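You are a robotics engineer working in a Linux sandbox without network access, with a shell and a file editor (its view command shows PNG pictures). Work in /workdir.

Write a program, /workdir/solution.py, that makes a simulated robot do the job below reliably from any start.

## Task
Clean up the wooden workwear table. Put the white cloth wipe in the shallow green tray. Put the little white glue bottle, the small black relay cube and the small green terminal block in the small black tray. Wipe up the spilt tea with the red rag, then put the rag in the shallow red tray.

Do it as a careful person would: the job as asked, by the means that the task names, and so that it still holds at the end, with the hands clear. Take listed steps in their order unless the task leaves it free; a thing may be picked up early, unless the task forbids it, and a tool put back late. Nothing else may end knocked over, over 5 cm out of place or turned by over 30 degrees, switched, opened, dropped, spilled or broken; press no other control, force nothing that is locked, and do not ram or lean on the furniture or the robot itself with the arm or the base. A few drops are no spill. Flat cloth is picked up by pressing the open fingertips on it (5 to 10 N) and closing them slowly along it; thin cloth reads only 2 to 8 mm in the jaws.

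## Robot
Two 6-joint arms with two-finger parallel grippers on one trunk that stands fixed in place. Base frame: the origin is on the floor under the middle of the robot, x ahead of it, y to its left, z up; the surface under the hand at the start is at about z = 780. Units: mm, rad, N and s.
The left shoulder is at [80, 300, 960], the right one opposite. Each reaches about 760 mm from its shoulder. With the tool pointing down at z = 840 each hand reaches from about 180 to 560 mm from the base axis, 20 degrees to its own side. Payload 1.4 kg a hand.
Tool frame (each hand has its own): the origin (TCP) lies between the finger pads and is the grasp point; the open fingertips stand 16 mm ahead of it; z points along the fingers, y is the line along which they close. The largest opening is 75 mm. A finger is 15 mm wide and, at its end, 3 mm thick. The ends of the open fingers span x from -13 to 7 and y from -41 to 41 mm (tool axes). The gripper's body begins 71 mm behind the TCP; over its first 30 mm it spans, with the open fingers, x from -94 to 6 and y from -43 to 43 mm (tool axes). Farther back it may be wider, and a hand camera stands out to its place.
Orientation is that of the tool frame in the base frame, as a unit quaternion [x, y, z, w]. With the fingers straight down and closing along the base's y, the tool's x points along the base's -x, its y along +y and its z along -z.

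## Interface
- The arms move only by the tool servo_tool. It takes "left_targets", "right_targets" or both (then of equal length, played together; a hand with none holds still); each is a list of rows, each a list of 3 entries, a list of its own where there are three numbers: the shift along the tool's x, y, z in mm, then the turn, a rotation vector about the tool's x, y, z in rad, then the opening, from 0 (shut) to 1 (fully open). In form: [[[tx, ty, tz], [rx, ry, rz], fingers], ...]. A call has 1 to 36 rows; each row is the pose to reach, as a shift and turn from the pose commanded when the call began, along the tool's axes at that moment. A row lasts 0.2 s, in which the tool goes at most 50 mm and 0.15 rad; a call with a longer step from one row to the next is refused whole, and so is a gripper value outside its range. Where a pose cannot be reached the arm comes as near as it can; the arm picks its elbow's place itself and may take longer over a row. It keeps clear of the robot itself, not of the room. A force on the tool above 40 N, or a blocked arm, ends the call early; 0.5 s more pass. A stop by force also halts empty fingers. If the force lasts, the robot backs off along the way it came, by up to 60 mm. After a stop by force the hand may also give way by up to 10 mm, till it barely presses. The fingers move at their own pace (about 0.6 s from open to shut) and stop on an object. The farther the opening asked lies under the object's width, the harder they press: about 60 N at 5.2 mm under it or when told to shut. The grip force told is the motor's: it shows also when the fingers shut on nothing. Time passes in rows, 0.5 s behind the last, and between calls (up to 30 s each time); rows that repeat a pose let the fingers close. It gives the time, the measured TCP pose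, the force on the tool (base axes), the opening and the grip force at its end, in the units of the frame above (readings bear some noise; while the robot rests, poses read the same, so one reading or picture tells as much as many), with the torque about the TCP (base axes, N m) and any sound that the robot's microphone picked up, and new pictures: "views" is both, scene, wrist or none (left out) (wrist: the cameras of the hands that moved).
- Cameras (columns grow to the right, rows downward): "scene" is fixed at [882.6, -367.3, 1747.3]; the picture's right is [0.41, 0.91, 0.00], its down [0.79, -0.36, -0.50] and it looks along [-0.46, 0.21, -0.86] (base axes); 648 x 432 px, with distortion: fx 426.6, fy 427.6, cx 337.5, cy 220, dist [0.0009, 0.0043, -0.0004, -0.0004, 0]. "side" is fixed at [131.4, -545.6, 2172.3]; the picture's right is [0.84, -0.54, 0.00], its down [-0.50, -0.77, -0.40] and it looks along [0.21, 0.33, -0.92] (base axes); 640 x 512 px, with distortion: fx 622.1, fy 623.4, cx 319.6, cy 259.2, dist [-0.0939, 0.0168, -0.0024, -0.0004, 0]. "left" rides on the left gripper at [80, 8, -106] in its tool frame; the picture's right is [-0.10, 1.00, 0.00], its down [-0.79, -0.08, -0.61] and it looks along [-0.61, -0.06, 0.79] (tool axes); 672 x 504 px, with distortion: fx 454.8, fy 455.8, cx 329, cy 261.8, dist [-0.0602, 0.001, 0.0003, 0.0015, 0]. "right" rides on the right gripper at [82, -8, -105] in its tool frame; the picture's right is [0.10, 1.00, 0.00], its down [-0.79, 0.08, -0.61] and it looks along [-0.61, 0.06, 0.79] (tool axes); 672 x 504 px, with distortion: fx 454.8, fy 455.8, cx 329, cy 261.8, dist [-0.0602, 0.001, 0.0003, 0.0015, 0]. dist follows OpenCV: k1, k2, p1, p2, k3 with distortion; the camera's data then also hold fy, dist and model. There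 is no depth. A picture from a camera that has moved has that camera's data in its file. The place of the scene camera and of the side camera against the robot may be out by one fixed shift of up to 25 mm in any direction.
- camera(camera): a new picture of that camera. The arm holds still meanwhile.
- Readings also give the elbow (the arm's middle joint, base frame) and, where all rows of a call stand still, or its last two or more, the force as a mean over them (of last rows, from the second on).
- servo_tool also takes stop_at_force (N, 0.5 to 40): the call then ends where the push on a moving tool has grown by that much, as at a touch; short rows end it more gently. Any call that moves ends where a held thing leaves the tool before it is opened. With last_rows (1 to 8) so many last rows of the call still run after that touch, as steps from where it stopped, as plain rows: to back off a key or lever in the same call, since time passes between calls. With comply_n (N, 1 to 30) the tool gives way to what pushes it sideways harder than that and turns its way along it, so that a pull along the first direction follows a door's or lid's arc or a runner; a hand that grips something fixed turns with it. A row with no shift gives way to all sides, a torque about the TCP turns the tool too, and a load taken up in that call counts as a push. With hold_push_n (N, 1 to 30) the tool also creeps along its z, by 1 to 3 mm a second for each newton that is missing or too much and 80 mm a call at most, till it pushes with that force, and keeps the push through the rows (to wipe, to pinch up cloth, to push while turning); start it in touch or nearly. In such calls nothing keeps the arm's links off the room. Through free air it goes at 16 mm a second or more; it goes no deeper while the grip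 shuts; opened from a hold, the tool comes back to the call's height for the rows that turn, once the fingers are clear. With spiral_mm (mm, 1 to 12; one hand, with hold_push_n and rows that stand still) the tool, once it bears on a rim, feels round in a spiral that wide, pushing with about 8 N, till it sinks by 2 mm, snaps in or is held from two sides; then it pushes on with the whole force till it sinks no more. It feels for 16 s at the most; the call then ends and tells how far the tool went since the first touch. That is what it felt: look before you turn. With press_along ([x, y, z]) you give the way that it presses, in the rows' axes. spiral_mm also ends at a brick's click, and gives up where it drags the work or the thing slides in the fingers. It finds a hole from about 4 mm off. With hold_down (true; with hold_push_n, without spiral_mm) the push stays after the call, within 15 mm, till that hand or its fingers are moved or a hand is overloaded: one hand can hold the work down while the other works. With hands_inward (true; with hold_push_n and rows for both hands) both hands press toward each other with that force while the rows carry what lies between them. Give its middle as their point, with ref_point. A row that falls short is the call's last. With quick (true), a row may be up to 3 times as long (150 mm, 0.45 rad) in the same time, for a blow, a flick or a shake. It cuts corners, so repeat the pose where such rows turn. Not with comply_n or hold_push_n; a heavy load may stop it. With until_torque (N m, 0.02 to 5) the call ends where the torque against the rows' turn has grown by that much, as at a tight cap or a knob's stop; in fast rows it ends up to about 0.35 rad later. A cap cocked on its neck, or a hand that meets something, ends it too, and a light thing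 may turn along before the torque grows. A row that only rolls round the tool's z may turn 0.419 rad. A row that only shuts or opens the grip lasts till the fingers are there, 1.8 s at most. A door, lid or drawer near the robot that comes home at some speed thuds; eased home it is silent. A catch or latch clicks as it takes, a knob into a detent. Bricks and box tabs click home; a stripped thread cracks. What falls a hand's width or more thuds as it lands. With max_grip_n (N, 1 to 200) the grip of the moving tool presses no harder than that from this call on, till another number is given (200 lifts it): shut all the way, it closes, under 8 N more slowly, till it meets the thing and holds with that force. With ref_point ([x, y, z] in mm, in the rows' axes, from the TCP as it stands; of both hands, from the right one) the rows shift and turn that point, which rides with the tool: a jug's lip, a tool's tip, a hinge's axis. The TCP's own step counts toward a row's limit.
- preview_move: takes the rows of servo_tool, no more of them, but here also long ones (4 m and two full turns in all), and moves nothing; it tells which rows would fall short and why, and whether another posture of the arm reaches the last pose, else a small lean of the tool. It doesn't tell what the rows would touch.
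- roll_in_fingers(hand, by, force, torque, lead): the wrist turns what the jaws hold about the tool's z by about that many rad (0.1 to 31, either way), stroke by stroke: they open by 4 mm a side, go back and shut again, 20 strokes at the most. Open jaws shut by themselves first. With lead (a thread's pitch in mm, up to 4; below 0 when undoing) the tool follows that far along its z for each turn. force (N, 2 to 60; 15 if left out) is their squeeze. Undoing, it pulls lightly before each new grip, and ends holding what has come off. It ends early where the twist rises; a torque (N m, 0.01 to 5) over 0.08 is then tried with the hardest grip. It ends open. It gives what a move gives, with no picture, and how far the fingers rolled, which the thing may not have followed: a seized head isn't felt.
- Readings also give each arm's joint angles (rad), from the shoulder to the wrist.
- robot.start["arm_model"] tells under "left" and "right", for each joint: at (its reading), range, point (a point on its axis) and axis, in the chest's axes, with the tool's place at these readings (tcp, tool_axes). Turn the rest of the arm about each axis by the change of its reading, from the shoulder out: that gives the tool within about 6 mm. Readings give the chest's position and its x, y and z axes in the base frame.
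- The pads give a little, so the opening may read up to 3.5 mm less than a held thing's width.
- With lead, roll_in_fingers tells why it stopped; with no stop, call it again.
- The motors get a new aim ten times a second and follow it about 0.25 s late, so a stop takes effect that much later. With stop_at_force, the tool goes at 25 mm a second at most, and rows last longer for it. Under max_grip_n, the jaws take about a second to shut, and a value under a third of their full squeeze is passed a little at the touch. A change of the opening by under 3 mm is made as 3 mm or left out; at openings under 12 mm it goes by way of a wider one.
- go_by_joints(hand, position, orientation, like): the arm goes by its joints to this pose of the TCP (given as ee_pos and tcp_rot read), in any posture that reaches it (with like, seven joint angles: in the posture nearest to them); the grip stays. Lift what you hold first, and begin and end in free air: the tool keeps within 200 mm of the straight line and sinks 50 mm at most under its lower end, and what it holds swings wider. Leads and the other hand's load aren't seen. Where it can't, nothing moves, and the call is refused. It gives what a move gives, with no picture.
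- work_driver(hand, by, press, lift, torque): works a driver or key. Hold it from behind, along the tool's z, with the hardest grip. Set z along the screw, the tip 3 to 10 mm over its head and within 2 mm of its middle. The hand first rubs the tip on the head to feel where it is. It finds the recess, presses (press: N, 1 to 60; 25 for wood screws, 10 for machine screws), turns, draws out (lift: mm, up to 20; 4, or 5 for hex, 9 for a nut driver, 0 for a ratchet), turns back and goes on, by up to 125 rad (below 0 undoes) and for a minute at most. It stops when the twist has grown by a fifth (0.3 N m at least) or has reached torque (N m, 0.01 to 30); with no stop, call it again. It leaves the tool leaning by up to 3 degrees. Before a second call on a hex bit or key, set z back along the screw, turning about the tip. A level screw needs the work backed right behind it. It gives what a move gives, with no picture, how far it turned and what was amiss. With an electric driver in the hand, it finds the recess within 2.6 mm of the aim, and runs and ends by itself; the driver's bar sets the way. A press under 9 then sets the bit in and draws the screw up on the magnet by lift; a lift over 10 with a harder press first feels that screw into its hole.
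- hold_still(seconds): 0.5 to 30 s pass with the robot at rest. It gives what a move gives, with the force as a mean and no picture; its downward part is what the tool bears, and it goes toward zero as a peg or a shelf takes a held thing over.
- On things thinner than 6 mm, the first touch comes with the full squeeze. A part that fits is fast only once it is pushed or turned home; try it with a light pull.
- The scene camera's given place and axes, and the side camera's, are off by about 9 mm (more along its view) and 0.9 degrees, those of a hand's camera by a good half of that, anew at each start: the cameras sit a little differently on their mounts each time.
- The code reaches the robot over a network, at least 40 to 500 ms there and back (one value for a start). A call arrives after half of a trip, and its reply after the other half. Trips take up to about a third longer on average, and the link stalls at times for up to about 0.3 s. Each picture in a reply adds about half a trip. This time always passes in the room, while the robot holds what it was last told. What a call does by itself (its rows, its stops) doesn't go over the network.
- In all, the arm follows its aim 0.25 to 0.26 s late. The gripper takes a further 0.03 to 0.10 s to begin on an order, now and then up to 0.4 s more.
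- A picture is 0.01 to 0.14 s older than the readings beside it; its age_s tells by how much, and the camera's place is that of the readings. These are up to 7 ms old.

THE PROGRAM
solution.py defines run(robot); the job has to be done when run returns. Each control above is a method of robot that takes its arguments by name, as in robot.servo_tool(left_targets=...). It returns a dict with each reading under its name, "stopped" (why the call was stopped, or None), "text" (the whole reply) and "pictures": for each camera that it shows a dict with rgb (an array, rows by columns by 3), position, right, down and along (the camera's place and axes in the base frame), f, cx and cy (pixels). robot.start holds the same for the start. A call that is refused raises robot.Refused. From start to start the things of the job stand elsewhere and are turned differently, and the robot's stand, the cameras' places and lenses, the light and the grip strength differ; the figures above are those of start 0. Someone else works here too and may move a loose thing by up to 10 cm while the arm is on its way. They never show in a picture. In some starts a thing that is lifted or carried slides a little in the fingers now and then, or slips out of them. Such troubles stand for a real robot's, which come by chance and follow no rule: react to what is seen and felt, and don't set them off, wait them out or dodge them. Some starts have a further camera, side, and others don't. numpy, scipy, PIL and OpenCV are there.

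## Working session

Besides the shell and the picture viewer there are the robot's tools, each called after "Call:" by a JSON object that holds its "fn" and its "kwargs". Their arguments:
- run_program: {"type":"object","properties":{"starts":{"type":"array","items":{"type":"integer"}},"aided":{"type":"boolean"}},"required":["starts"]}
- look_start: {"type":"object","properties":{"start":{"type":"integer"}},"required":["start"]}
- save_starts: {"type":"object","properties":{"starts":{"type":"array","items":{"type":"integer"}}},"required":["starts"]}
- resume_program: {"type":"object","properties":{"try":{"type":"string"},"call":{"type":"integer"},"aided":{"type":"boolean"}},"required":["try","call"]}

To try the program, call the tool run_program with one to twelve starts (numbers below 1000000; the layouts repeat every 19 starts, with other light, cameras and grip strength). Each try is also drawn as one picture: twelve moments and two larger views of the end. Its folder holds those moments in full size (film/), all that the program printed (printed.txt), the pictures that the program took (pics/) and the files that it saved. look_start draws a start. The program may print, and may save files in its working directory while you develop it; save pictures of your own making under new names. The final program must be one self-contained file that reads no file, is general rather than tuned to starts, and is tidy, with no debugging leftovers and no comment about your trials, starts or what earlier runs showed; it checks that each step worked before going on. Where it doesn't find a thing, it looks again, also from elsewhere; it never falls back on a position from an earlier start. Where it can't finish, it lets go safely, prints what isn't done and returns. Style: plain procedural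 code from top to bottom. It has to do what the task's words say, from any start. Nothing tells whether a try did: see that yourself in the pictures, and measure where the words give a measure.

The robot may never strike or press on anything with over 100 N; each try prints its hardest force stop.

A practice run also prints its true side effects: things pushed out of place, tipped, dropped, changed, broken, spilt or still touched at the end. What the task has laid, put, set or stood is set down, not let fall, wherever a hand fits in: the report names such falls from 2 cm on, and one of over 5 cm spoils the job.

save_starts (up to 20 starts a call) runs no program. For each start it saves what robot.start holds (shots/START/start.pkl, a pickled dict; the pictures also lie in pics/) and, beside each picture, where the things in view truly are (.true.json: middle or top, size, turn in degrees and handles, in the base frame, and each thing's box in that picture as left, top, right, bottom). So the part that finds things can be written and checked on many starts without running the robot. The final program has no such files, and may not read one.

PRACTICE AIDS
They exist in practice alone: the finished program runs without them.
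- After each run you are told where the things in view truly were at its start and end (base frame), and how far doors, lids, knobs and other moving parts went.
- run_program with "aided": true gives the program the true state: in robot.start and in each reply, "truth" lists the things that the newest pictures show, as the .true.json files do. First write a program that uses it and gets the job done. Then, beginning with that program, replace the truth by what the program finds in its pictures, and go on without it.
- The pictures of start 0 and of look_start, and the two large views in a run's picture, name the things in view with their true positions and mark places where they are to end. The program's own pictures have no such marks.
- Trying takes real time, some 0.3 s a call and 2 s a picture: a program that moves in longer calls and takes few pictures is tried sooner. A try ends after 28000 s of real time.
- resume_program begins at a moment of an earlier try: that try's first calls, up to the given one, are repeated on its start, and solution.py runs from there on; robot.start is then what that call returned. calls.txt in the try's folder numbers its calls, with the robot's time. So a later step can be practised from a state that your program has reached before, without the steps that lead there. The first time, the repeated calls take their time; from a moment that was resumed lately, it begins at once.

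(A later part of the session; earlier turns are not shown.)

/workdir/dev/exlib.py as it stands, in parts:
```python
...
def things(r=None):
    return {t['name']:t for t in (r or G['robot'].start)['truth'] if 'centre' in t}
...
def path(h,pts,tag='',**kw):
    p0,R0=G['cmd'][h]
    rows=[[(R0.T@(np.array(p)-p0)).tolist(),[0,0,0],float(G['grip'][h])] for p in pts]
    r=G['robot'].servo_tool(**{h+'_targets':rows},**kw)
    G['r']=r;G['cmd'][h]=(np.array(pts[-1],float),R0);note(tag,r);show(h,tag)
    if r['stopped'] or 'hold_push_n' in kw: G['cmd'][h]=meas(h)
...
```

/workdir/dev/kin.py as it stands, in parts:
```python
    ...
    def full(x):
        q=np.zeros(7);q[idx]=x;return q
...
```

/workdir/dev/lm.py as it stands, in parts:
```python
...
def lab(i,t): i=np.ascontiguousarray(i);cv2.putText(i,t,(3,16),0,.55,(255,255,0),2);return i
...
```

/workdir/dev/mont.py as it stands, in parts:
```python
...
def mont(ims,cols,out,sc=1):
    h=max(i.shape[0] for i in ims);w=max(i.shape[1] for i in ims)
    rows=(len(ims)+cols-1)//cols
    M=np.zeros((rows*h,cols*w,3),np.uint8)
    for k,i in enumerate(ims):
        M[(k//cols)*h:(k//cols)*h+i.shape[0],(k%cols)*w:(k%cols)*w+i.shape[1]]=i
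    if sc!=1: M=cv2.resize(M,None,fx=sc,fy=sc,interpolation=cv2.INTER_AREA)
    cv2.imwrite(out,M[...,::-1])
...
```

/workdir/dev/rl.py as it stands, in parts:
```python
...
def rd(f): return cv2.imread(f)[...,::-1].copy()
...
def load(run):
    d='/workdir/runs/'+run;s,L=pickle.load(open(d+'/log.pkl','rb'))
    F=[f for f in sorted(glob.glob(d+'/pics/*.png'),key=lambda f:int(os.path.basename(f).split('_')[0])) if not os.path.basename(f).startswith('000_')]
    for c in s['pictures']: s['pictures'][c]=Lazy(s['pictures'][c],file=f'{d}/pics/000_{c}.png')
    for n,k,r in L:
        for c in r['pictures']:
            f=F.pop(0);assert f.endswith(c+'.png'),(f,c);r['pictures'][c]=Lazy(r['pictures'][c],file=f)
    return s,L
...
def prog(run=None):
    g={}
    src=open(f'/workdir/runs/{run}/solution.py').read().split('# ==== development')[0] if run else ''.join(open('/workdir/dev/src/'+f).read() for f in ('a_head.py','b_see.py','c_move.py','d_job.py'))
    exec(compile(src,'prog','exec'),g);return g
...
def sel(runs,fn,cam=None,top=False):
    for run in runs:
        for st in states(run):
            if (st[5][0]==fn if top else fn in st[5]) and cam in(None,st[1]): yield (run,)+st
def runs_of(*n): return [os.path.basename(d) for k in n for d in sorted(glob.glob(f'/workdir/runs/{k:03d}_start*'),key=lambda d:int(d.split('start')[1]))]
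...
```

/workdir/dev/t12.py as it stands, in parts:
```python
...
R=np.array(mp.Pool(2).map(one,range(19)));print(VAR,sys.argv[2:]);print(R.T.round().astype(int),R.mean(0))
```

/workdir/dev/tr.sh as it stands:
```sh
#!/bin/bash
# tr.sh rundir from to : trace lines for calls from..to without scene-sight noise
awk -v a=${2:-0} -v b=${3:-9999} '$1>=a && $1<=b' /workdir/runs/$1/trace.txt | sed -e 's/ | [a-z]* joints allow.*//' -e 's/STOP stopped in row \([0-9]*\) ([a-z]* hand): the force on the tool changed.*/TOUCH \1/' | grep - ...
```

```bash
cd /workdir/dev; cat mont.py lm.py; ls ../runs/009_start10/film; cat > endv.py <<'E'
# endv.py N : last scene picture of each run, cropped to the trays and the tea, enlarged
import rl,sys,numpy as np,cv2,glob,os
from mont import mont
from lm import lab
ims=[]
for run in rl.runs_of(*map(int,sys.argv[1:])):
    F=sorted(glob.glob(f'/workdir/runs/{run}/pics/*scene.png'),key=lambda f:int(os.path.basename(f).split('_')[0]))
    im=rl.rd(F[-1]);h,w=im.shape[:2]
    ims.append(lab(cv2.resize(im[int(h*.38):int(h*.92),int(w*.18):int(w*.72)],(640,427),interpolation=cv2.INTER_CUBIC),run))
mont(ims,3,'/workdir/dev/m.png',1.0)
E
python3 endv.py 9
```

```text
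import pickle,cv2,numpy as np,sys
def mont(ims,cols,out,sc=1):
    h=max(i.shape[0] for i in ims);w=max(i.shape[1] for i in ims)
    rows=(len(ims)+cols-1)//cols
    M=np.zeros((rows*h,cols*w,3),np.uint8)
    for k,i in enumerate(ims):
        M[(k//cols)*h:(k//cols)*h+i.shape[0],(k%cols)*w:(k%cols)*w+i.shape[1]]=i
    if sc!=1: M=cv2.resize(M,None,fx=sc,fy=sc,interpolation=cv2.INTER_AREA)
    cv2.imwrite(out,M[...,::-1])
if __name__=='__main__':
    S=[pickle.load(open(f'shots/{s}/start.pkl','rb')) for s in range(19)]
    for a,b in((0,9),(9,19)):
        ims=[]
        for s in range(a,b):
            i=S[s]['pictures']['scene']['rgb'].copy();cv2.putText(i,str(s),(5,25),0,1,(255,255,0),2);ims.append(i)
        mont(ims,3,f'dev/scene{a}.png')
    for s,d in enumerate(S):
        print(s,{c:(p['rgb'].shape[:2],p['position'].round(),p['f'],p['model']) for c,p in d['pictures'].items() if c in('scene','side')},d['left_ee_pos'],d['right_ee_pos'],d['chest position'])
import sys,pickle; sys.path.insert(0,'/workdir/dev')
from mont import *
from truepose import proj
# crop helper on logs
def crop(p,c,half=260,out=300):
    u=proj(p,[c])[0];s=half*p['f']/np.linalg.norm(np.array(c)-p['position'])
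    M=np.array([[out/2/s,0,out/2-u[0]*out/2/s],[0,out/2/s,out/2-u[1]*out/2/s]])
    return cv2.warpAffine(p['rgb'],M,(out,out),flags=cv2.INTER_CUBIC)
def lab(i,t): i=np.ascontiguousarray(i);cv2.putText(i,t,(3,16),0,.55,(255,255,0),2);return i
def load(d): return pickle.load(open(d+'/log.pkl','rb'))
00_0s.png
01_19s.png
02_50s.png
03_70s.png
04_99s.png
05_116s.png
06_148s.png
07_176s.png
08_222s.png
09_268s.png
10_319s.png
11_334s.png
```

View /workdir/dev/m.png

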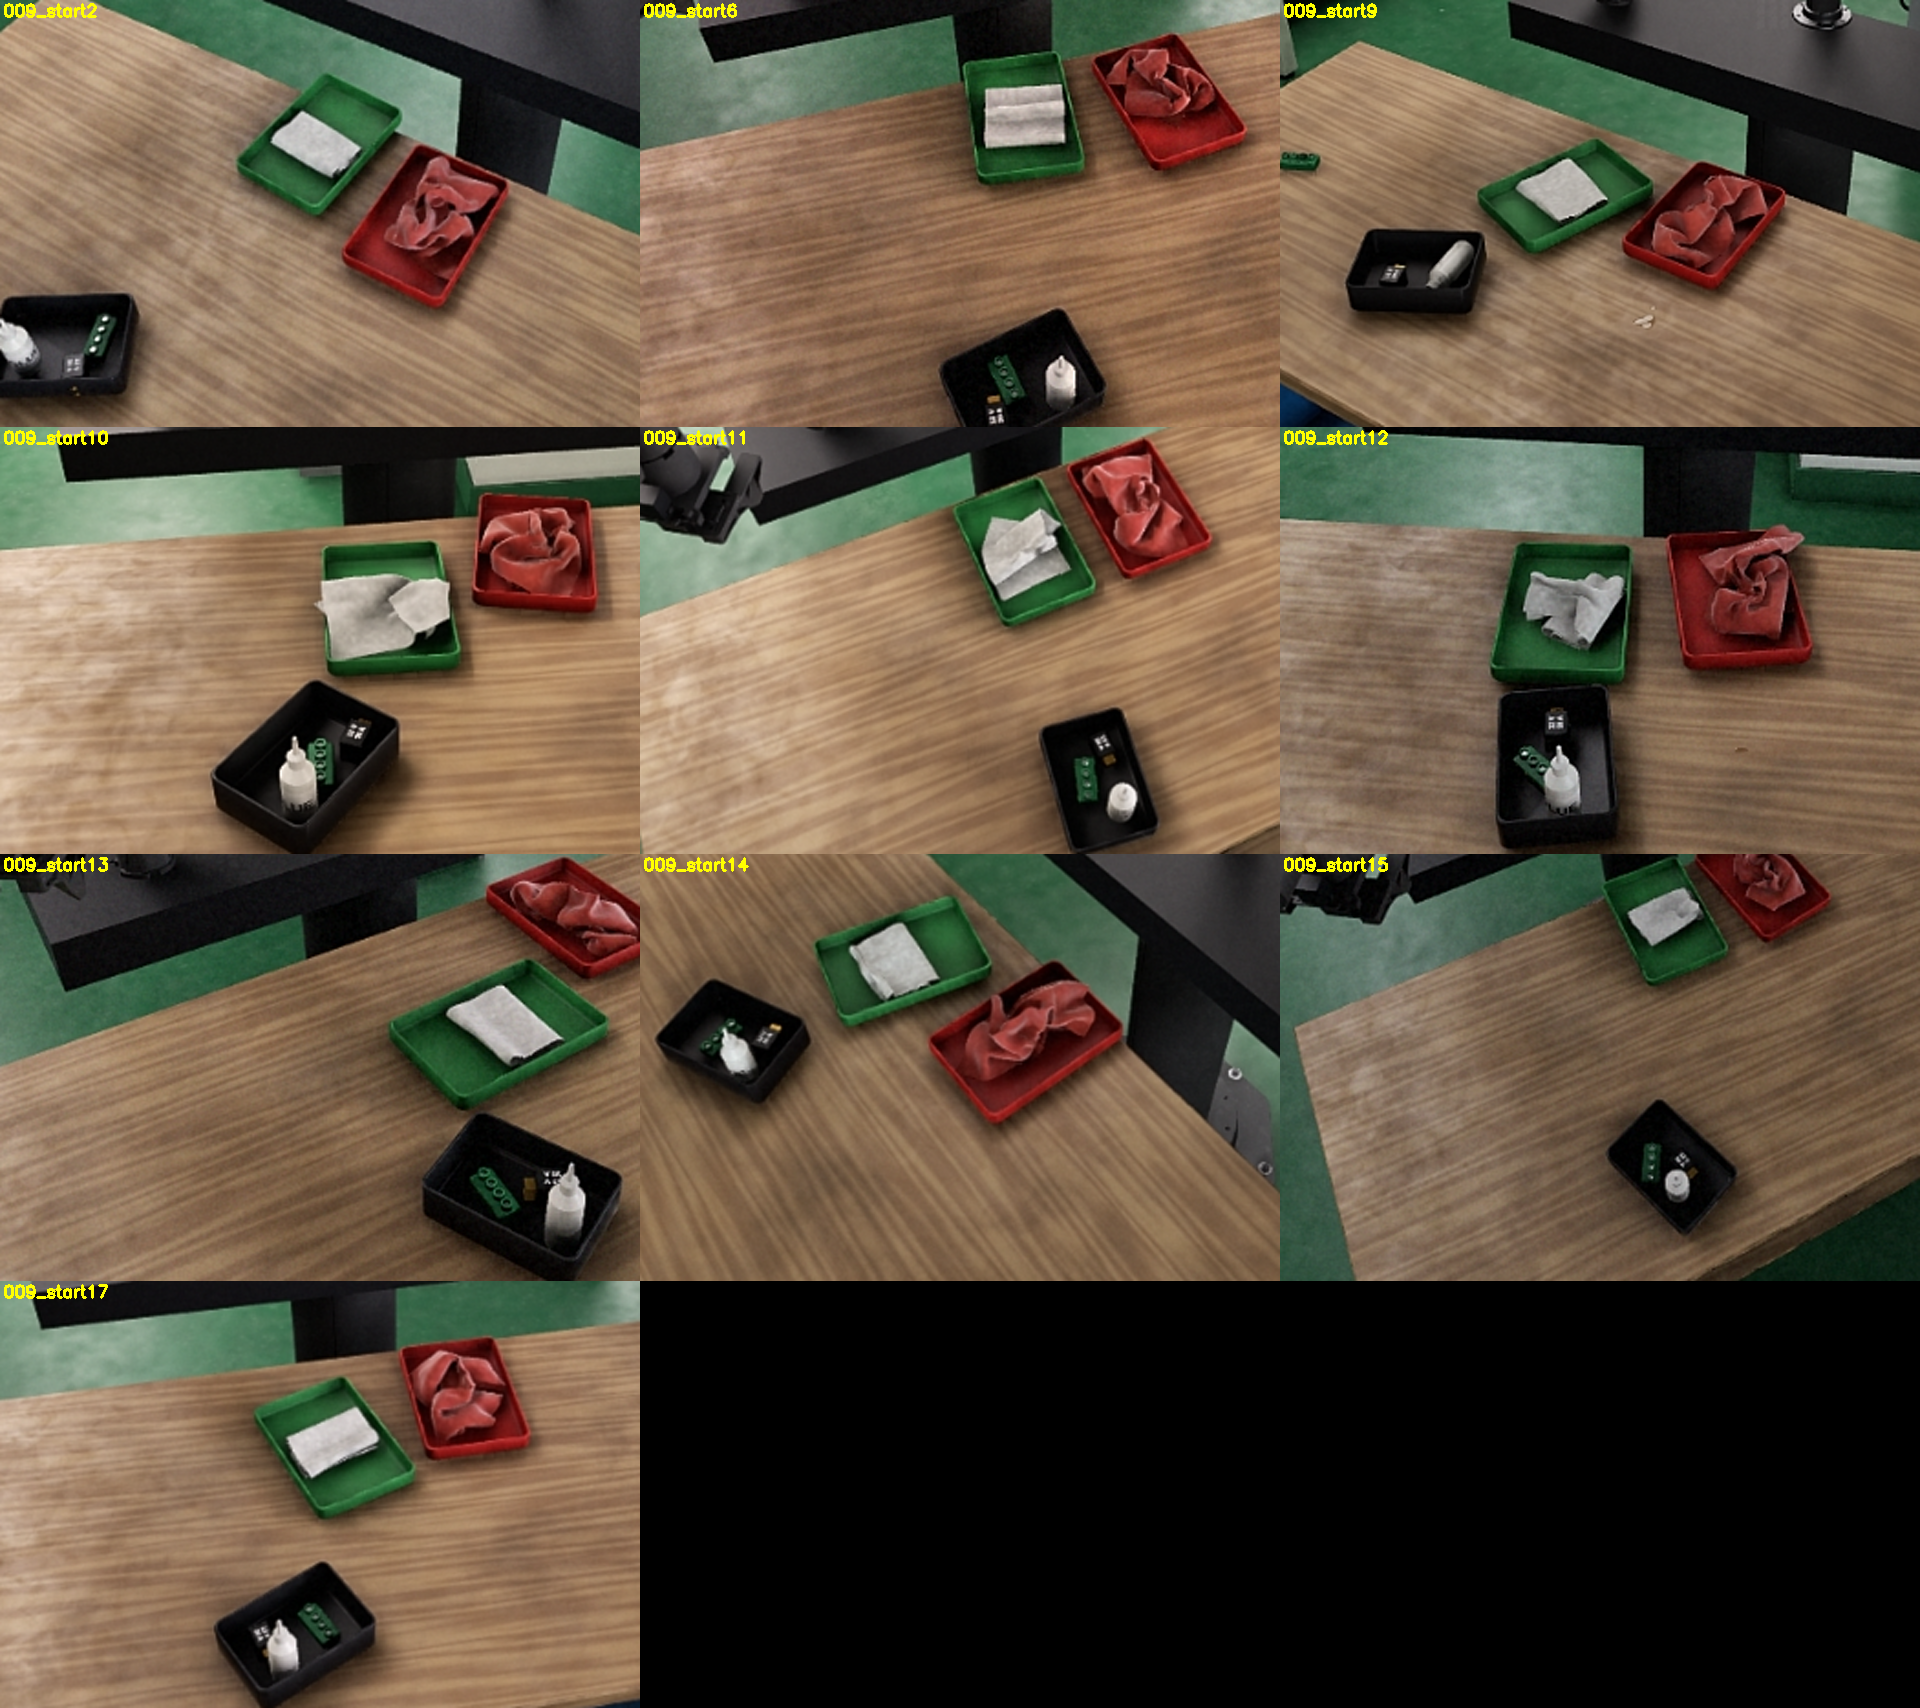

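```bash
cd /workdir/dev; ls ../runs/009*/states.pkl | wc -l; cat > t17.py <<'E'
# tea_left views from above
import rl,sys,numpy as np,cv2
from mont import mont
from lm import lab
g=rl.prog();ims=[]
for run,i,cam,pic,w,T,stack in rl.sel(rl.runs_of(*map(int,sys.argv[1:])),'tea_left'):
    v=g['make_view'](w,cam,pic);c=w.things['tea'].place
    a=np.arange(-80,80,0.8);P=np.dstack(np.meshgrid(c[0]+a,c[1]+a,indexing='ij'))
    px=g['to_pixels'](v,np.c_[P.reshape(-1,2),np.full(len(a)**2,780.)]).reshape(P.shape).astype(np.float32)
    ims.append(lab(cv2.remap(v.rgb,px,None,cv2.INTER_LINEAR),f'{run[9:]} {i} {cam}'))
mont(ims,8,'m.png',1)
E
python3 t17.py 9
```

```text
10
```

View /workdir/dev/m.png

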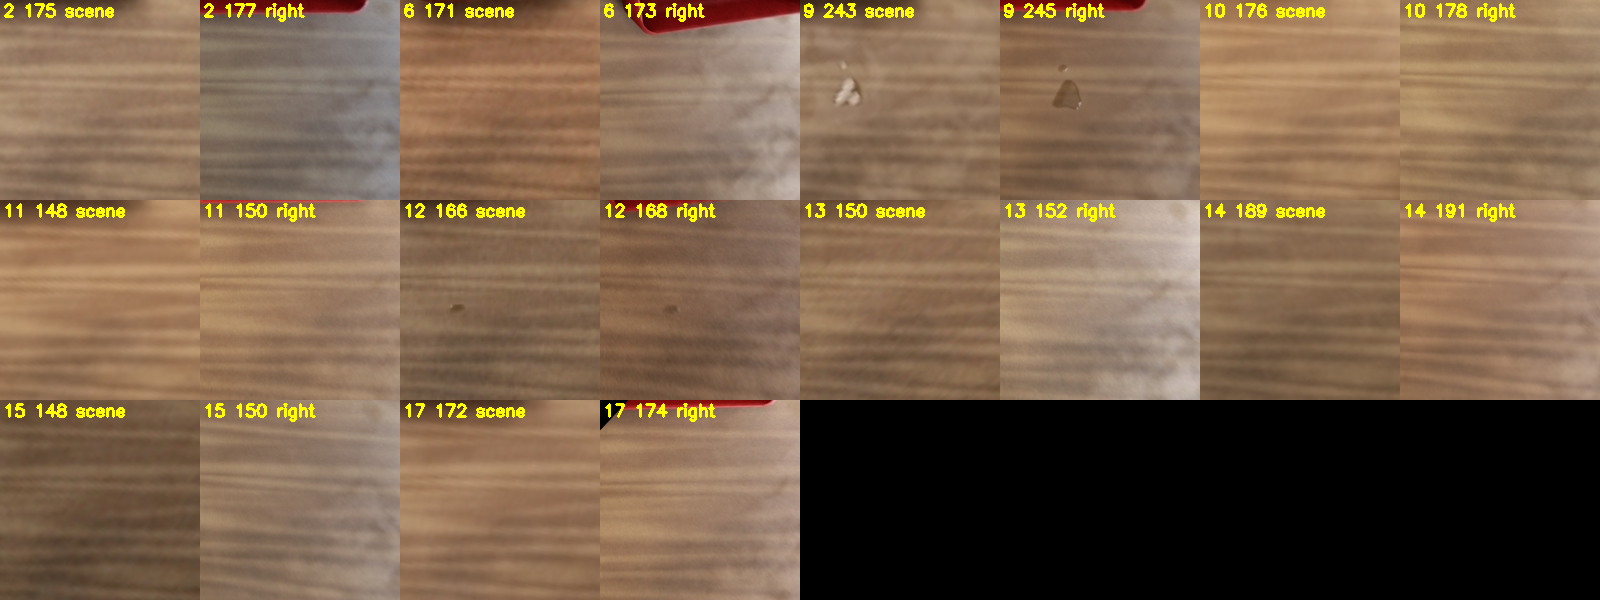

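```bash
cd /workdir/dev; cat > t18.py <<'E'
# tea before (start picture and last), patch outline, mop path
import rl,sys,numpy as np,cv2,re
from mont import mont
from lm import lab
g=rl.prog();ims=[]
for run in rl.runs_of(*map(int,sys.argv[1:])):
    S=list(rl.sel([run],'tea_left'))
    if not S: continue
    _,i,cam,pic,w,T,stack=S[0];c=w.things['tea'].place
    s,L=rl.load(run)
    a=np.arange(-100,100,0.8);P=np.dstack(np.meshgrid(c[0]+a,c[1]+a,indexing='ij'))
    v=g['make_view'](w,'scene',s['pictures']['scene'])
    px=g['to_pixels'](v,np.c_[P.reshape(-1,2),np.full(len(a)**2,780.)]).reshape(P.shape).astype(np.float32)
    im=cv2.remap(v.rgb,px,None,cv2.INTER_LINEAR)
    tp=lambda p:tuple(int(x) for x in ((np.asarray(p)[:2]-c[:2]+100)/0.8)[::-1])
    pa=w.things['tea'].patch
    for p in g['MAP'][pa&~g['morph'](pa,cv2.MORPH_ERODE,1)]: cv2.circle(im,tp(p),0,(0,255,255),-1)
    from scipy.spatial.transform import Rotation as R
    for k,(n,kw,r) in enumerate(L[:i]):
        if kw.get('hold_push_n')==3:
            r0=L[k-1][2];p0=np.array(r0['left_ee_pos']);A=R.from_quat(r0['left_tcp_rot']).as_matrix()
            for row in kw['left_targets']: cv2.circle(im,tp(p0+A@np.array(row[0])+A@[0,0,15]),1,(0,0,255),-1)
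            A=R.from_quat(r['left_tcp_rot']).as_matrix();cv2.circle(im,tp(np.array(r['left_ee_pos'])+A@[0,0,15]),3,(255,0,0),1)
            print(run,k,r['left_ee_pos'],r['left_ft_force'],r['t'])
    ims.append(lab(im,f'{run[9:]}'))
mont(ims,5,'m.png',1)
E
python3 t18.py 9
```

```text
009_start2 167 [583.3, 155.1, 803.7] [-4.8, 1.3, 7.6] 252.6
009_start2 168 [617.5, 150.8, 803.5] [-11.1, 0.8, 6.6] 257.2
009_start2 169 [640.9, 145.0, 803.9] [-8.4, -0.4, 4.3] 261.8
009_start6 163 [571.9, 196.3, 804.3] [-7.8, 1.7, 7.9] 253.8
009_start6 164 [611.8, 197.6, 804.5] [-9.0, -0.2, 6.7] 259.0
009_start6 165 [641.0, 197.6, 805.5] [-0.2, -2.9, 3.8] 264.4
009_start9 234 [543.9, 93.5, 801.3] [-4.7, -0.7, 9.7] 417.5
009_start9 235 [584.8, 125.1, 801.5] [-1.9, 2.6, 6.8] 420.7
009_start9 236 [607.6, 129.2, 800.6] [-5.5, -1.5, 5.8] 424.0
009_start10 168 [580.1, 213.4, 798.7] [-7.3, -1.2, 6.1] 288.1
009_start10 169 [603.2, 221.2, 799.1] [-0.4, -2.2, 5.4] 293.5
009_start10 170 [634.5, 207.0, 799.1] [2.1, -3.3, 6.3] 298.8
009_start11 140 [537.9, 158.0, 797.8] [-11.8, 2.4, 7.7] 228.5
009_start11 141 [574.8, 156.7, 797.6] [-8.1, -0.4, 5.0] 233.9
009_start11 142 [599.2, 148.2, 797.5] [-11.6, 0.3, 5.2] 239.3
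009_start12 157 [626.9, 147.5, 811.0] [-3.4, 3.0, 8.6] 285.2
009_start12 158 [661.0, 134.6, 810.1] [-14.4, 1.2, 8.2] 290.3
009_start12 159 [691.1, 145.9, 811.4] [-12.9, 0.5, 4.4] 295.3
009_start13 142 [533.0, 210.2, 794.2] [-9.1, -1.9, 6.8] 244.5
009_start13 143 [559.7, 220.5, 794.8] [-8.0, -0.7, 5.0] 249.9
009_start13 144 [588.3, 205.2, 795.1] [-6.4, -1.8, 4.5] 255.3
009_start14 181 [577.0, 146.0, 788.2] [-6.7, -0.8, 5.6] 293.8
009_start14 182 [595.4, 114.3, 786.7] [1.6, -3.6, 5.3] 298.2
009_start14 183 [636.2, 159.3, 787.7] [-11.3, -0.1, 5.4] 302.0
009_start15 140 [590.9, 165.5, 791.6] [-8.7, -0.9, 6.1] 222.3
009_start15 141 [613.8, 167.0, 792.2] [-7.4, -1.1, 6.8] 227.7
009_start15 142 [638.4, 158.3, 793.0] [-6.9, -1.2, 4.3] 233.1
009_start17 164 [579.8, 209.8, 805.5] [-7.5, 0.7, 7.4] 269.8
009_start17 165 [611.4, 210.1, 805.3] [-9.5, -0.8, 5.5] 275.2
009_start17 166 [636.0, 201.3, 805.8] [-4.7, -1.0, 5.7] 280.7
```

View /workdir/dev/m.png

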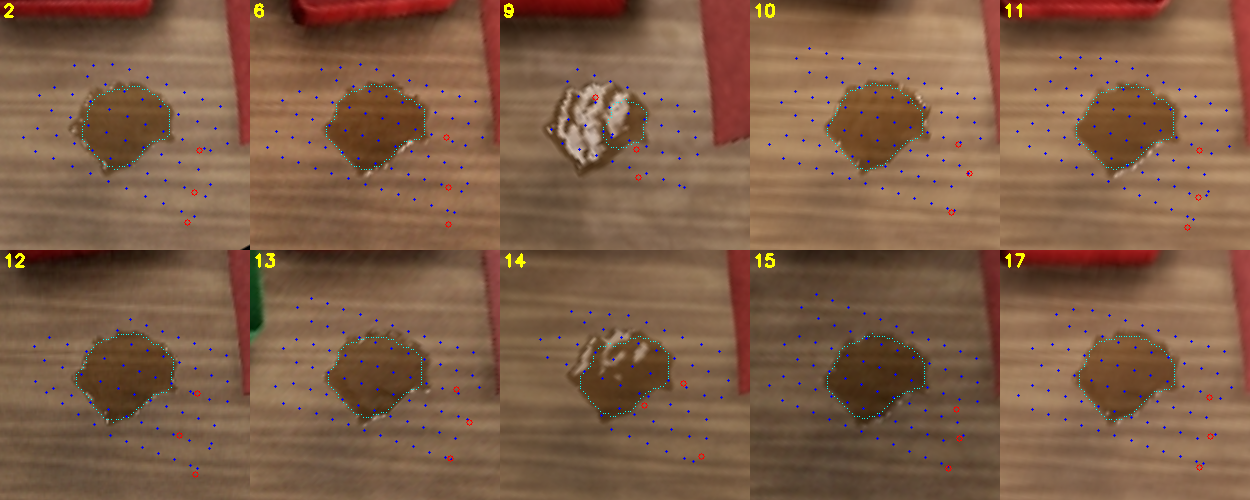

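```bash
cd /workdir/dev
cat ed.py; grep -n "take_cloth\|!!" ../runs/009_start1[024]/trace.txt | cut -c1-150 | uniq | head -30
```

```text
def edit(path, *pairs):
    p='/workdir/dev/src/'+path; s=open(p).read()
    for a,b in pairs:
        assert s.count(a)==1,(s.count(a),a)
        s=s.replace(a,b)
    open(p,'w').write(s)
def swap(path,name,new):
    """replace the top-level function name by new text"""
    import re
    p='/workdir/dev/src/'+path; s=open(p).read()
    m=re.search(r'^def '+name+r'\(.*?(?=\n\n\n|\n*\Z)',s,re.S|re.M); assert m,name
    s=s[:m.start()]+new.strip('\n')+s[m.end():]
    open(p,'w').write(s.replace('\n\n\n\n\n\n','\n\n\n'))
../runs/009_start10/trace.txt:89: 10   18.6   take_cloth  right <wipe [ 402.  -228.8  780. ] yaw 180 [206.  98.   5.]> 
../runs/009_start10/trace.txt:139: 33   69.8   !! it doesn't lie wholly in the green tray
../runs/009_start10/trace.txt:151: 36   71.2   take_cloth  right <wipe [449.2 -44.  788. ] yaw 178 (0, 0)> 
../runs/009_start10/trace.txt:522:150  244.0   take_cloth  left <rag [448.1 347.  780. ] yaw 97 [246.9 245.2   5. ]> 
../runs/009_start12/trace.txt:89: 10   20.2   take_cloth  right <wipe [ 448.3 -285.1  780. ] yaw 180 [204. 100.   5.]> 
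../runs/009_start12/trace.txt:107: 20   50.3     !! the hand was stopped (stopped in row 10 (right hand): the held thing left the tool; the commanded 
../runs/009_start12/trace.txt:108: 20   50.3   !! the hand was stopped (stopped in row 10 (right hand): the held thing left the tool; the commanded po
../runs/009_start12/trace.txt:132: 27   61.6   take_cloth  right <wipe [ 409.9 -286.2  780. ] yaw 96 [101.   81.5   5. ]> 
../runs/009_start12/trace.txt:500:139  246.2   take_cloth  left <rag [503.  285.9 780. ] yaw 7 [246.5 243.4   5. ]> 
../runs/009_start12/trace.txt:583:179  343.3   !! it doesn't lie wholly in the red tray
../runs/009_start14/trace.txt:84:  9   17.3   take_cloth  right <wipe [ 400.3 -277.6  780. ] yaw 178 [206.5 104.2   5. ]> 
../runs/009_start14/trace.txt:102: 19   36.9     !! the hand was stopped (stopped in row 11 (right hand): the held thing left the tool; the commanded 
../runs/009_start14/trace.txt:103: 19   36.9   !! the hand was stopped (stopped in row 11 (right hand): the held thing left the tool; the commanded po
../runs/009_start14/trace.txt:127: 26   46.8   take_cloth  right <wipe [ 404.3 -281.9  780. ] yaw 180 [158. 110.   5.]> 
../runs/009_start14/trace.txt:144: 35   61.7     !! the hand was stopped (stopped in row 9 (right hand): the held thing left the tool; the commanded p
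../runs/009_start14/trace.txt:145: 35   61.7   !! the hand was stopped (stopped in row 9 (right hand): the held thing left the tool; the commanded pos
../runs/009_start14/trace.txt:168: 41   67.4   take_cloth  right <wipe [ 399.1 -279.5  780. ] yaw 173 [171.9 100.5   5. ]> 
../runs/009_start14/trace.txt:449:127  201.7       !! the terminal block is not where it was seen
../runs/009_start14/trace.txt:450:127  201.7     !! the terminal block is not where it was seen
../runs/009_start14/trace.txt:451:127  201.7   !! the terminal block is not where it was seen
../runs/009_start14/trace.txt:578:163  252.6   take_cloth  left <rag [448.7 288.4 780. ] yaw 5 [249.9 248.1   5. ]> 
```

```bash
cd /workdir/dev; ./tr.sh 009_start10 10 52 200 | grep -v "sight_\|note\|survey\|travel\|settle\|park"; echo; ./tr.sh 009_start14 15 56 230 | grep -v "sight_\|note\|survey\|travel\|settle\|park\|!!"
```

```text
 10 18.6 -> <wipe [ 402. -228.8 780. ] yaw 180 [206. 98. 5.]>
 10 18.6 take_cloth right <wipe [ 402. -228.8 780. ] yaw 180 [206. 98. 5.]> 
 10 18.6 plan_pinch right <wipe [ 402. -228.8 780. ] yaw 180 [206. 98. 5.]> -> ([ 402. -228.8 797. ], R[90. -0. 0.])
 11 22.2 . r n14 d[-25.2 116.5 53.7] o60 => [ 348.7 -359.8 956. ] R[25.5 2.6 -1.5] F[-2.4 -1.8 1. ] g60.0/0.0 
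 12 25.5 . r n14 d[-101.8 96.9 59.1] o60 => [ 401.5 -227.8 899.5] R[88.6 1. -2.3] F[-2.3 -2.2 1.6] g60.0/0.1 
 13 27.1 . r n5 d[ 1.9 1.4 50.5] o60 => [ 403.6 -227.8 850.2] R[88.9 0.9 -2.2] F[-1.3 -0.2 1.5] g60.0/0.1 
 13 27.1 -> 2.0
 13 27.1 check_cloth right <wipe [ 402. -228.8 780. ] yaw 180 [206. 98. 5.]> 
 14 27.1 touch_down right [ 402. -228.8 797. ] R[90. -0. 0.] 
 15 29.0 . r n6 d[ 1.7 3.1 41.1] o60 => [ 401.7 -228.2 809.4] R[88.9 0.8 -2.1] F[-0.3 -0.5 2.2] g60.0/0.1 
 16 30.0 . r n2 d[0.1 0.3 7. ] o60 => [ 401.2 -228.3 802. ] R[88.8 0.8 -2.1] F[ 0. -0.3 2.4] g60.0/0.1 
 17 31.0 . r n2 d[0.1 0.3 7. ] o60 => [ 402. -228.7 798.3] R[88.8 0.9 -2.2] F[-1.3 -0.6 5.3] g59.9/0.1 
 18 31.9 . r n2 d[0.1 0.3 7. ] o60 => [ 403.2 -228.8 797.5] R[88.8 0.8 -2.5] F[-0.1 -0.2 7.9] g59.9/0.1 
 18 31.9 -> (-1.5, 9.5)
 19 33.3 . r n4 d[0 0 0] o60 => [ 403.2 -228.7 797.3] R[88.8 0.6 -2.5] F[-1.5 -0.5 10.1] g59.9/0.1 hold_push_n=7
 20 42.2 . r n13 d[0 0 0] o0 => [ 405.5 -230.6 796.9] R[88.6 -0.3 -3.2] F[-3.9 -0.4 10.2] g6.2/19.8 max_grip_n=200 hold_push_n=7
 20 42.2 rise right 850.0 step=10
 21 44.2 . r n7 d[ 0.3 -3.1 -55. ] o0 => [ 395.8 -232.6 827.8] R[88.5 -0.6 -0.8] F[-0.4 0.2 -2.6] g6.0/18.7 
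 22 45.6 . r n4 d[ -2. -10. -24.1] o0 => [ 406.1 -229.7 851.2] R[88.8 0.1 -2.8] F[-3.1 -0.6 -3. ] g6.0/18.6 
 22 45.6 rise right 1005.0 step=20
 23 47.7 . r n8 d[ -0.3 -7.7 -155.6] o0 => [ 405.7 -229.1 1012.6] R[89. 0.5 -3.7] F[-1.5 -0.3 -2.2] g6.0/19.0 
 23 47.7 lay_cloth right [0. 0. 0.] 
 25 49.7 . r n6 d[-166.3 -35. 9.4] o0 => [ 447.4 -63.4 1011.9] R[ 87.5 7.6 -10.7] F[-8.7 -7.2 -5.9] g6.0/19.0 
 27 52.8 . r n12 d[ 18.5 28.9 135.7] o0 => [442.1 -65.1 875.1] R[86.9 1.4 -2.2] F[-2.2 -1.3 1.9] g6.0/19.0 
 28 54.8 . r n7 d[-0.5 -0. 53.2] o0 => [444.4 -62.6 822.5] R[86.9 1.4 -1.8] F[0.1 0.5 2.5] g6.0/18.6 
 28 54.8 -> 0.8
 29 61.2 . r n4 d[0 0 0] o32 => [443.4 -63.1 820.5] R[86.9 1.3 -1.5] F[-1.6 -1.8 1.9] g32.0/0.1 
 29 61.2 rise right 930.0 step=15
 30 63.7 . r n10 d[ -2.4 -2.9 -111.4] o32 => [443.5 -64.1 931.6] R[86.9 1.3 -1.5] F[-6.2 -5.1 -2.9] g32.0/0.1 
 30 63.7 cloth_at_tray right wipe 
 31 69.8 . r n27 d[381.5 163.9 -88.1] o32 => [ 260.1 -438.8 1004.8] R[-35.8 1.7 -0.2] F[ 5.5 -3.9 3.3] g32.0/0.1 
 33 69.8 -> (True, arr(481, 2))
 33 69.8 !! it doesn't lie wholly in the green tray
 33 69.8 recover right 
 34 71.2 . r n2 d[0 0 0] o42 => [ 259.4 -438. 1004.3] R[-35.9 1.6 -0.2] F[ 1.9 -1.4 1. ] g42.0/0.0 
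 34 71.2 rise right 920 step=15
 34 71.2 put_cloth right wipe 1 
 34 71.2 cloth_at_tray right wipe 
 36 71.2 -> (True, arr(480, 2))
 36 71.2 take_cloth right <wipe [449.2 -44. 788. ] yaw 178 (0, 0)> 
 36 71.2 plan_pinch right <wipe [449.2 -44. 788. ] yaw 178 (0, 0)> -> ([448.9 -54. 805. ], R[88.3 -0. 0. ])
 37 76.7 . r n22 d[ 74.3 422.5 93.8] o60 => [451.4 -54.4 912.3] R[86.1 2. -2.2] F[-11.7 -8.9 -2.7] g60.0/0.0 
 38 78.2 . r n5 d[ 1.7 4.6 55.1] o60 => [450.6 -55.7 855.3] R[86.8 1.1 -1.5] F[4.5 4.3 1. ] g60.0/0.0 
 38 78.2 -> 2.5
 38 78.2 touch_down right [448.9 -54. 805. ] R[88.3 -0. 0. ] 
 39 79.8 . r n5 d[-0.9 2.8 38.3] o60 => [449.1 -54.4 819.7] R[87. 1.6 -1.8] F[1.4 0.7 1.4] g60.0/0.1 
 40 80.8 . r n2 d[0.2 0.2 7. ] o60 => [450. -53.4 815.6] R[87. 1.8 -2.2] F[1.2 0.4 2.4] g60.0/0.0 
 41 81.7 . r n2 d[0.2 0.3 7. ] o60 => [449.8 -53.3 807. ] R[87. 1.8 -2.1] F[5.3 3. 0.6] g60.0/0.1 
 42 82.7 . r n2 d[0.2 0.3 7. ] o60 => [449.4 -54.3 803.7] R[87. 1.7 -2.1] F[4.1 2.1 4. ] g60.0/0.1 
 43 83.6 . r n2 d[0.2 0.3 7. ] o60 => [449.2 -54. 802.7] R[87. 1.7 -2.1] F[3.8 2. 6.7] g60.0/0.0 
 43 83.6 -> (-4.3, 13.7)
 44 85.0 . r n4 d[0 0 0] o60 => [449.2 -54. 802.2] R[87. 1.7 -2.1] F[0.6 0. 7.6] g60.0/0.1 hold_push_n=7
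 45 93.4 . r n13 d[0 0 0] o0 => [448.2 -55.2 801.6] R[87. 1.1 -2.3] F[-4. -2. 9.7] g4.8/12.9 max_grip_n=200 hold_push_n=7
 45 93.4 rise right 850.0 step=10
 46 95.3 . r n7 d[ -1. -2. -50.3] o0 => [446.2 -54.9 819.2] R[87.3 0.6 -1.4] F[-2.5 -1.7 -2. ] g4.2/10.0 
 47 96.9 . r n5 d[ -0.1 -2.8 -32.7] o0 => [447.5 -56.3 846. ] R[87. 0.9 -1.6] F[-5.1 -3.9 -2. ] g4.2/9.5 
 47 96.9 rise right 1005.0 step=20
 48 99.3 . r n9 d[ -2.4 -4.5 -160.9] o0 => [ 447.6 -57.2 1013.3] R[ 87.8 8. -11.3] F[-3.6 -3.4 -3.8] g4.2/9.6 
 48 99.3 lay_cloth right [-2.5 -9.7 -0. ] 
 50 100.4 . r n1 d[16.8 5.9 2.9] o0 => [ 440. -69.8 1003. ] R[87.5 5.6 -8.7] F[-1. 0.5 -1.5] g4.2/9.9 
 52 103.4 . r n11 d[ 16. 17.9 128.8] o0 => [445.7 -73.7 886.4] R[86.9 2.4 -3.6] F[-3.9 -1.4 0. ] g4.2/9.7 

 15 28.6 . r n2 d[-0. -0.4 7. ] o60 => [ 400.9 -277.1 801.8] R[84.9 -0.1 3.1] F[-0.1 -0.7 2.6] g60.1/0.0 
 16 29.6 . r n2 d[-0. -0.4 7. ] o60 => [ 401.3 -277.4 796.3] R[84.9 -0.1 3. ] F[-2.9 -1.4 3.7] g60.1/0.1 
 17 30.6 . r n2 d[-0. -0.4 7. ] o60 => [ 401.9 -277.4 795.8] R[85. -0.2 2.8] F[-2.4 0. 5.8] g59.8/0.0 
 17 30.6 -> (-3.2, 7.8)
 18 31.9 . r n4 d[0 0 0] o60 => [ 402.1 -277.5 795.6] R[85. -0.4 2.7] F[-2.6 0.3 8.6] g59.8/0.1 hold_push_n=7
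 19 36.9 . r n13 d[0 0 0] o0 => [ 404.2 -281.6 797. ] R[84.8 -1.7 2.2] F[1.4 0.2 0.4] g4.6/3.1 max_grip_n=200 hold_push_n=7 STOP stopped in row 11 (right hand): the held thing left the tool; the commanded pose is now the measured 
 19 36.9 recover right 
 20 38.1 . r n2 d[0 0 0] o15 => [ 405.2 -281.2 796.6] R[84.8 -1.6 2. ] F[2.1 0.5 0.5] g14.7/0.0 
 20 38.1 rise right 869.6 step=15
 21 40.0 . r n7 d[ 2.1 2.6 -74.9] o15 => [ 401.9 -282.2 864.5] R[84.9 -1.8 2.8] F[ 0.4 -0.4 -3. ] g14.7/0.0 
 21 40.0 put_cloth right wipe 1 
 21 40.0 cloth_at_tray right wipe 
 22 43.4 . r n14 d[105.5 56.2 -65.3] o15 => [ 340.7 -379.5 934.9] R[23.7 -2.9 2.7] F[ 2.9 0.7 -1.4] g14.7/0.0 
 23 46.8 . r n14 d[104. -16.2 -67.7] o15 => [ 256. -436.4 1007.2] R[-38.1 -3.2 0.5] F[-0.7 0.7 -2.7] g14.7/0.0 
 25 46.8 -> (False, arr(3791, 2))
 25 46.8 find right wipe 
 26 46.8 -> <wipe [ 404.3 -281.9 780. ] yaw 180 [158. 110. 5.]>
 26 46.8 take_cloth right <wipe [ 404.3 -281.9 780. ] yaw 180 [158. 110. 5.]> 
 26 46.8 plan_pinch right <wipe [ 404.3 -281.9 780. ] yaw 180 [158. 110. 5.]> -> ([ 404.3 -281.9 797. ], R[ 0. -0. 0.])
 27 49.9 . r n9 d[-27.5 212.2 108.6] o60 => [ 404.5 -285.6 906.9] R[-4. -2.5 0.3] F[-3.1 -0.8 0.4] g59.6/0.0 
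 28 51.4 . r n5 d[-2.1 3.4 57.9] o60 => [ 408.4 -281.6 850.7] R[-3.6 -2.4 0.2] F[-4.8 -0.2 1.4] g59.6/0.1 
 28 51.4 -> 4.2
 28 51.4 check_cloth right <wipe [ 404.3 -281.9 780. ] yaw 180 [158. 110. 5.]> 
 29 51.4 touch_down right [ 404.3 -281.9 797. ] R[ 0. -0. 0.] 
 30 53.3 . r n6 d[ 2.3 -0.7 41.8] o60 => [ 406.2 -281.7 810.2] R[-3.2 -2.6 0. ] F[ 1.1 -0.7 1.3] g59.4/0.0 
 31 54.4 . r n2 d[-0.3 -0. 7. ] o60 => [ 404.7 -282.1 805. ] R[-3.2 -3. 0.1] F[-1.6 -0.6 2.6] g59.4/0.1 
 32 55.3 . r n2 d[-0.4 -0. 7. ] o60 => [ 404.8 -282. 800.5] R[-3.1 -3. 0.1] F[-0.4 -0.3 4.3] g59.4/0.1 
 33 56.3 . r n2 d[-0.4 -0. 7. ] o60 => [ 404.7 -283. 799.9] R[-3.3 -3. 0. ] F[-4.1 -0.4 8.1] g59.4/0.0 
 33 56.3 -> (0.9, 11.9)
 34 57.7 . r n4 d[0 0 0] o60 => [ 404.9 -282.3 799.9] R[-3.1 -3. 0.1] F[-1.9 -0.2 8.1] g59.4/0.1 hold_push_n=7
 35 61.7 . r n13 d[0 0 0] o0 => [ 403.9 -281.9 802. ] R[-3. -3.3 0.5] F[1.4 0.6 0.3] g13.2/0.5 max_grip_n=200 hold_push_n=7 STOP stopped in row 9 (right hand): the held thing left the tool; the commanded pose is now the measured o
 35 61.7 recover right 
 36 62.8 . r n2 d[0 0 0] o23 => [ 404.7 -281.6 801.5] R[-3. -3.1 0.5] F[ 0.3 -0.2 1.2] g23.1/0.0 
 36 62.8 rise right 874.5 step=15
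 37 64.8 . r n7 d[ 4.1 0.6 -74.9] o23 => [ 402.4 -282.1 867.4] R[-3. -4. 0.4] F[ 0.2 0. -2. ] g23.1/0.0 
 37 64.8 put_cloth right wipe 2 
 37 64.8 cloth_at_tray right wipe 
 38 67.4 . r n10 d[ 147. -162.1 -130.6] o23 => [ 256.8 -436.6 1007.5] R[-38.3 -2.9 0.7] F[ 0.6 1.2 -1.1] g23.1/0.0 
 40 67.4 -> (False, arr(3740, 2))
 40 67.4 find right wipe 
 41 67.4 -> <wipe [ 399.1 -279.5 780. ] yaw 173 [171.9 100.5 5. ]>
 41 67.4 take_cloth right <wipe [ 399.1 -279.5 780. ] yaw 173 [171.9 100.5 5. ]> 
 41 67.4 plan_pinch right <wipe [ 399.1 -279.5 780. ] yaw 173 [171.9 100.5 5. ]> -> ([ 399.1 -279.5 797. ], R[82.9 -0. 0. ])
 42 74.0 . r n27 d[-19.8 210.2 110.2] o60 => [ 399.2 -282.1 907.8] R[78.9 -0.1 2.3] F[-2.1 -1.7 1.3] g60.3/0.1 
 43 75.5 . r n5 d[-2.6 -1.8 58.8] o60 => [ 401.1 -278.4 849.8] R[80. -0.2 2.7] F[ 0.3 -0.3 1.4] g60.3/0.0 
 43 75.5 -> 2.3
 43 75.5 check_cloth right <wipe [ 399.1 -279.5 780. ] yaw 173 [171.9 100.5 5. ]> 
 44 75.5 touch_down right [ 399.1 -279.5 797. ] R[82.9 -0. 0. ] 
 45 77.4 . r n6 d[ 1.3 -0.2 40.8] o60 => [ 399.7 -278.9 809.1] R[79.9 -0.3 3. ] F[ 0.1 -0.8 1.9] g60.3/0.0 
 46 78.4 . r n2 d[-0. -0.4 7. ] o60 => [ 398.9 -279.3 802. ] R[79.8 -0.3 3. ] F[0.5 0. 1.8] g60.3/0.0 
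 47 79.4 . r n2 d[-0. -0.4 7. ] o60 => [ 399.8 -279.7 796.6] R[79.8 -0.3 3. ] F[0.4 0.5 3.6] g60.1/0.0 
 48 80.3 . r n2 d[-0. -0.4 7. ] o60 => [ 399.9 -279.6 796.2] R[79.8 -0.4 2.9] F[-1.1 -0.1 6.4] g60.1/0.0 
 48 80.3 -> (-2.8, 8.2)
 49 81.7 . r n4 d[0 0 0] o60 => [ 400.6 -280. 796. ] R[79.8 -0.3 2.8] F[-1.4 0.5 9.1] g60.1/0.1 hold_push_n=7
 50 90.1 . r n13 d[0 0 0] o0 => [ 402.2 -281.6 795.6] R[79.9 -1.2 2.1] F[-2.6 0. 9.3] g4.8/15.2 max_grip_n=200 hold_push_n=7
 50 90.1 rise right 850.0 step=10
 51 92.2 . r n8 d[ 1.2 2.1 -56.3] o0 => [ 395. -281.8 827.5] R[80. -1.4 4.3] F[-0.1 -0.1 -2.2] g4.6/13.6 
 52 93.6 . r n4 d[ -0.8 -5.2 -25. ] o0 => [ 402.2 -280.5 852.6] R[79.9 -0.6 2.3] F[ 3. 0.4 -1.8] g4.6/14.0 
 52 93.6 rise right 1005.0 step=20
 53 96.0 . r n8 d[ 1.6 6.2 -154.3] o0 => [ 402.6 -280.8 1007.3] R[80. 0. -0.5] F[6.9 0.7 2.2] g4.6/13.5 
 53 96.0 lay_cloth right [0. 0. 0.] 
 55 97.9 . r n6 d[-154.7 18.1 0.3] o0 => [ 410.6 -127.7 1012.9] R[71.3 4.5 -5.1] F[-6.8 -4.7 -4.1] g4.6/14.5 
```

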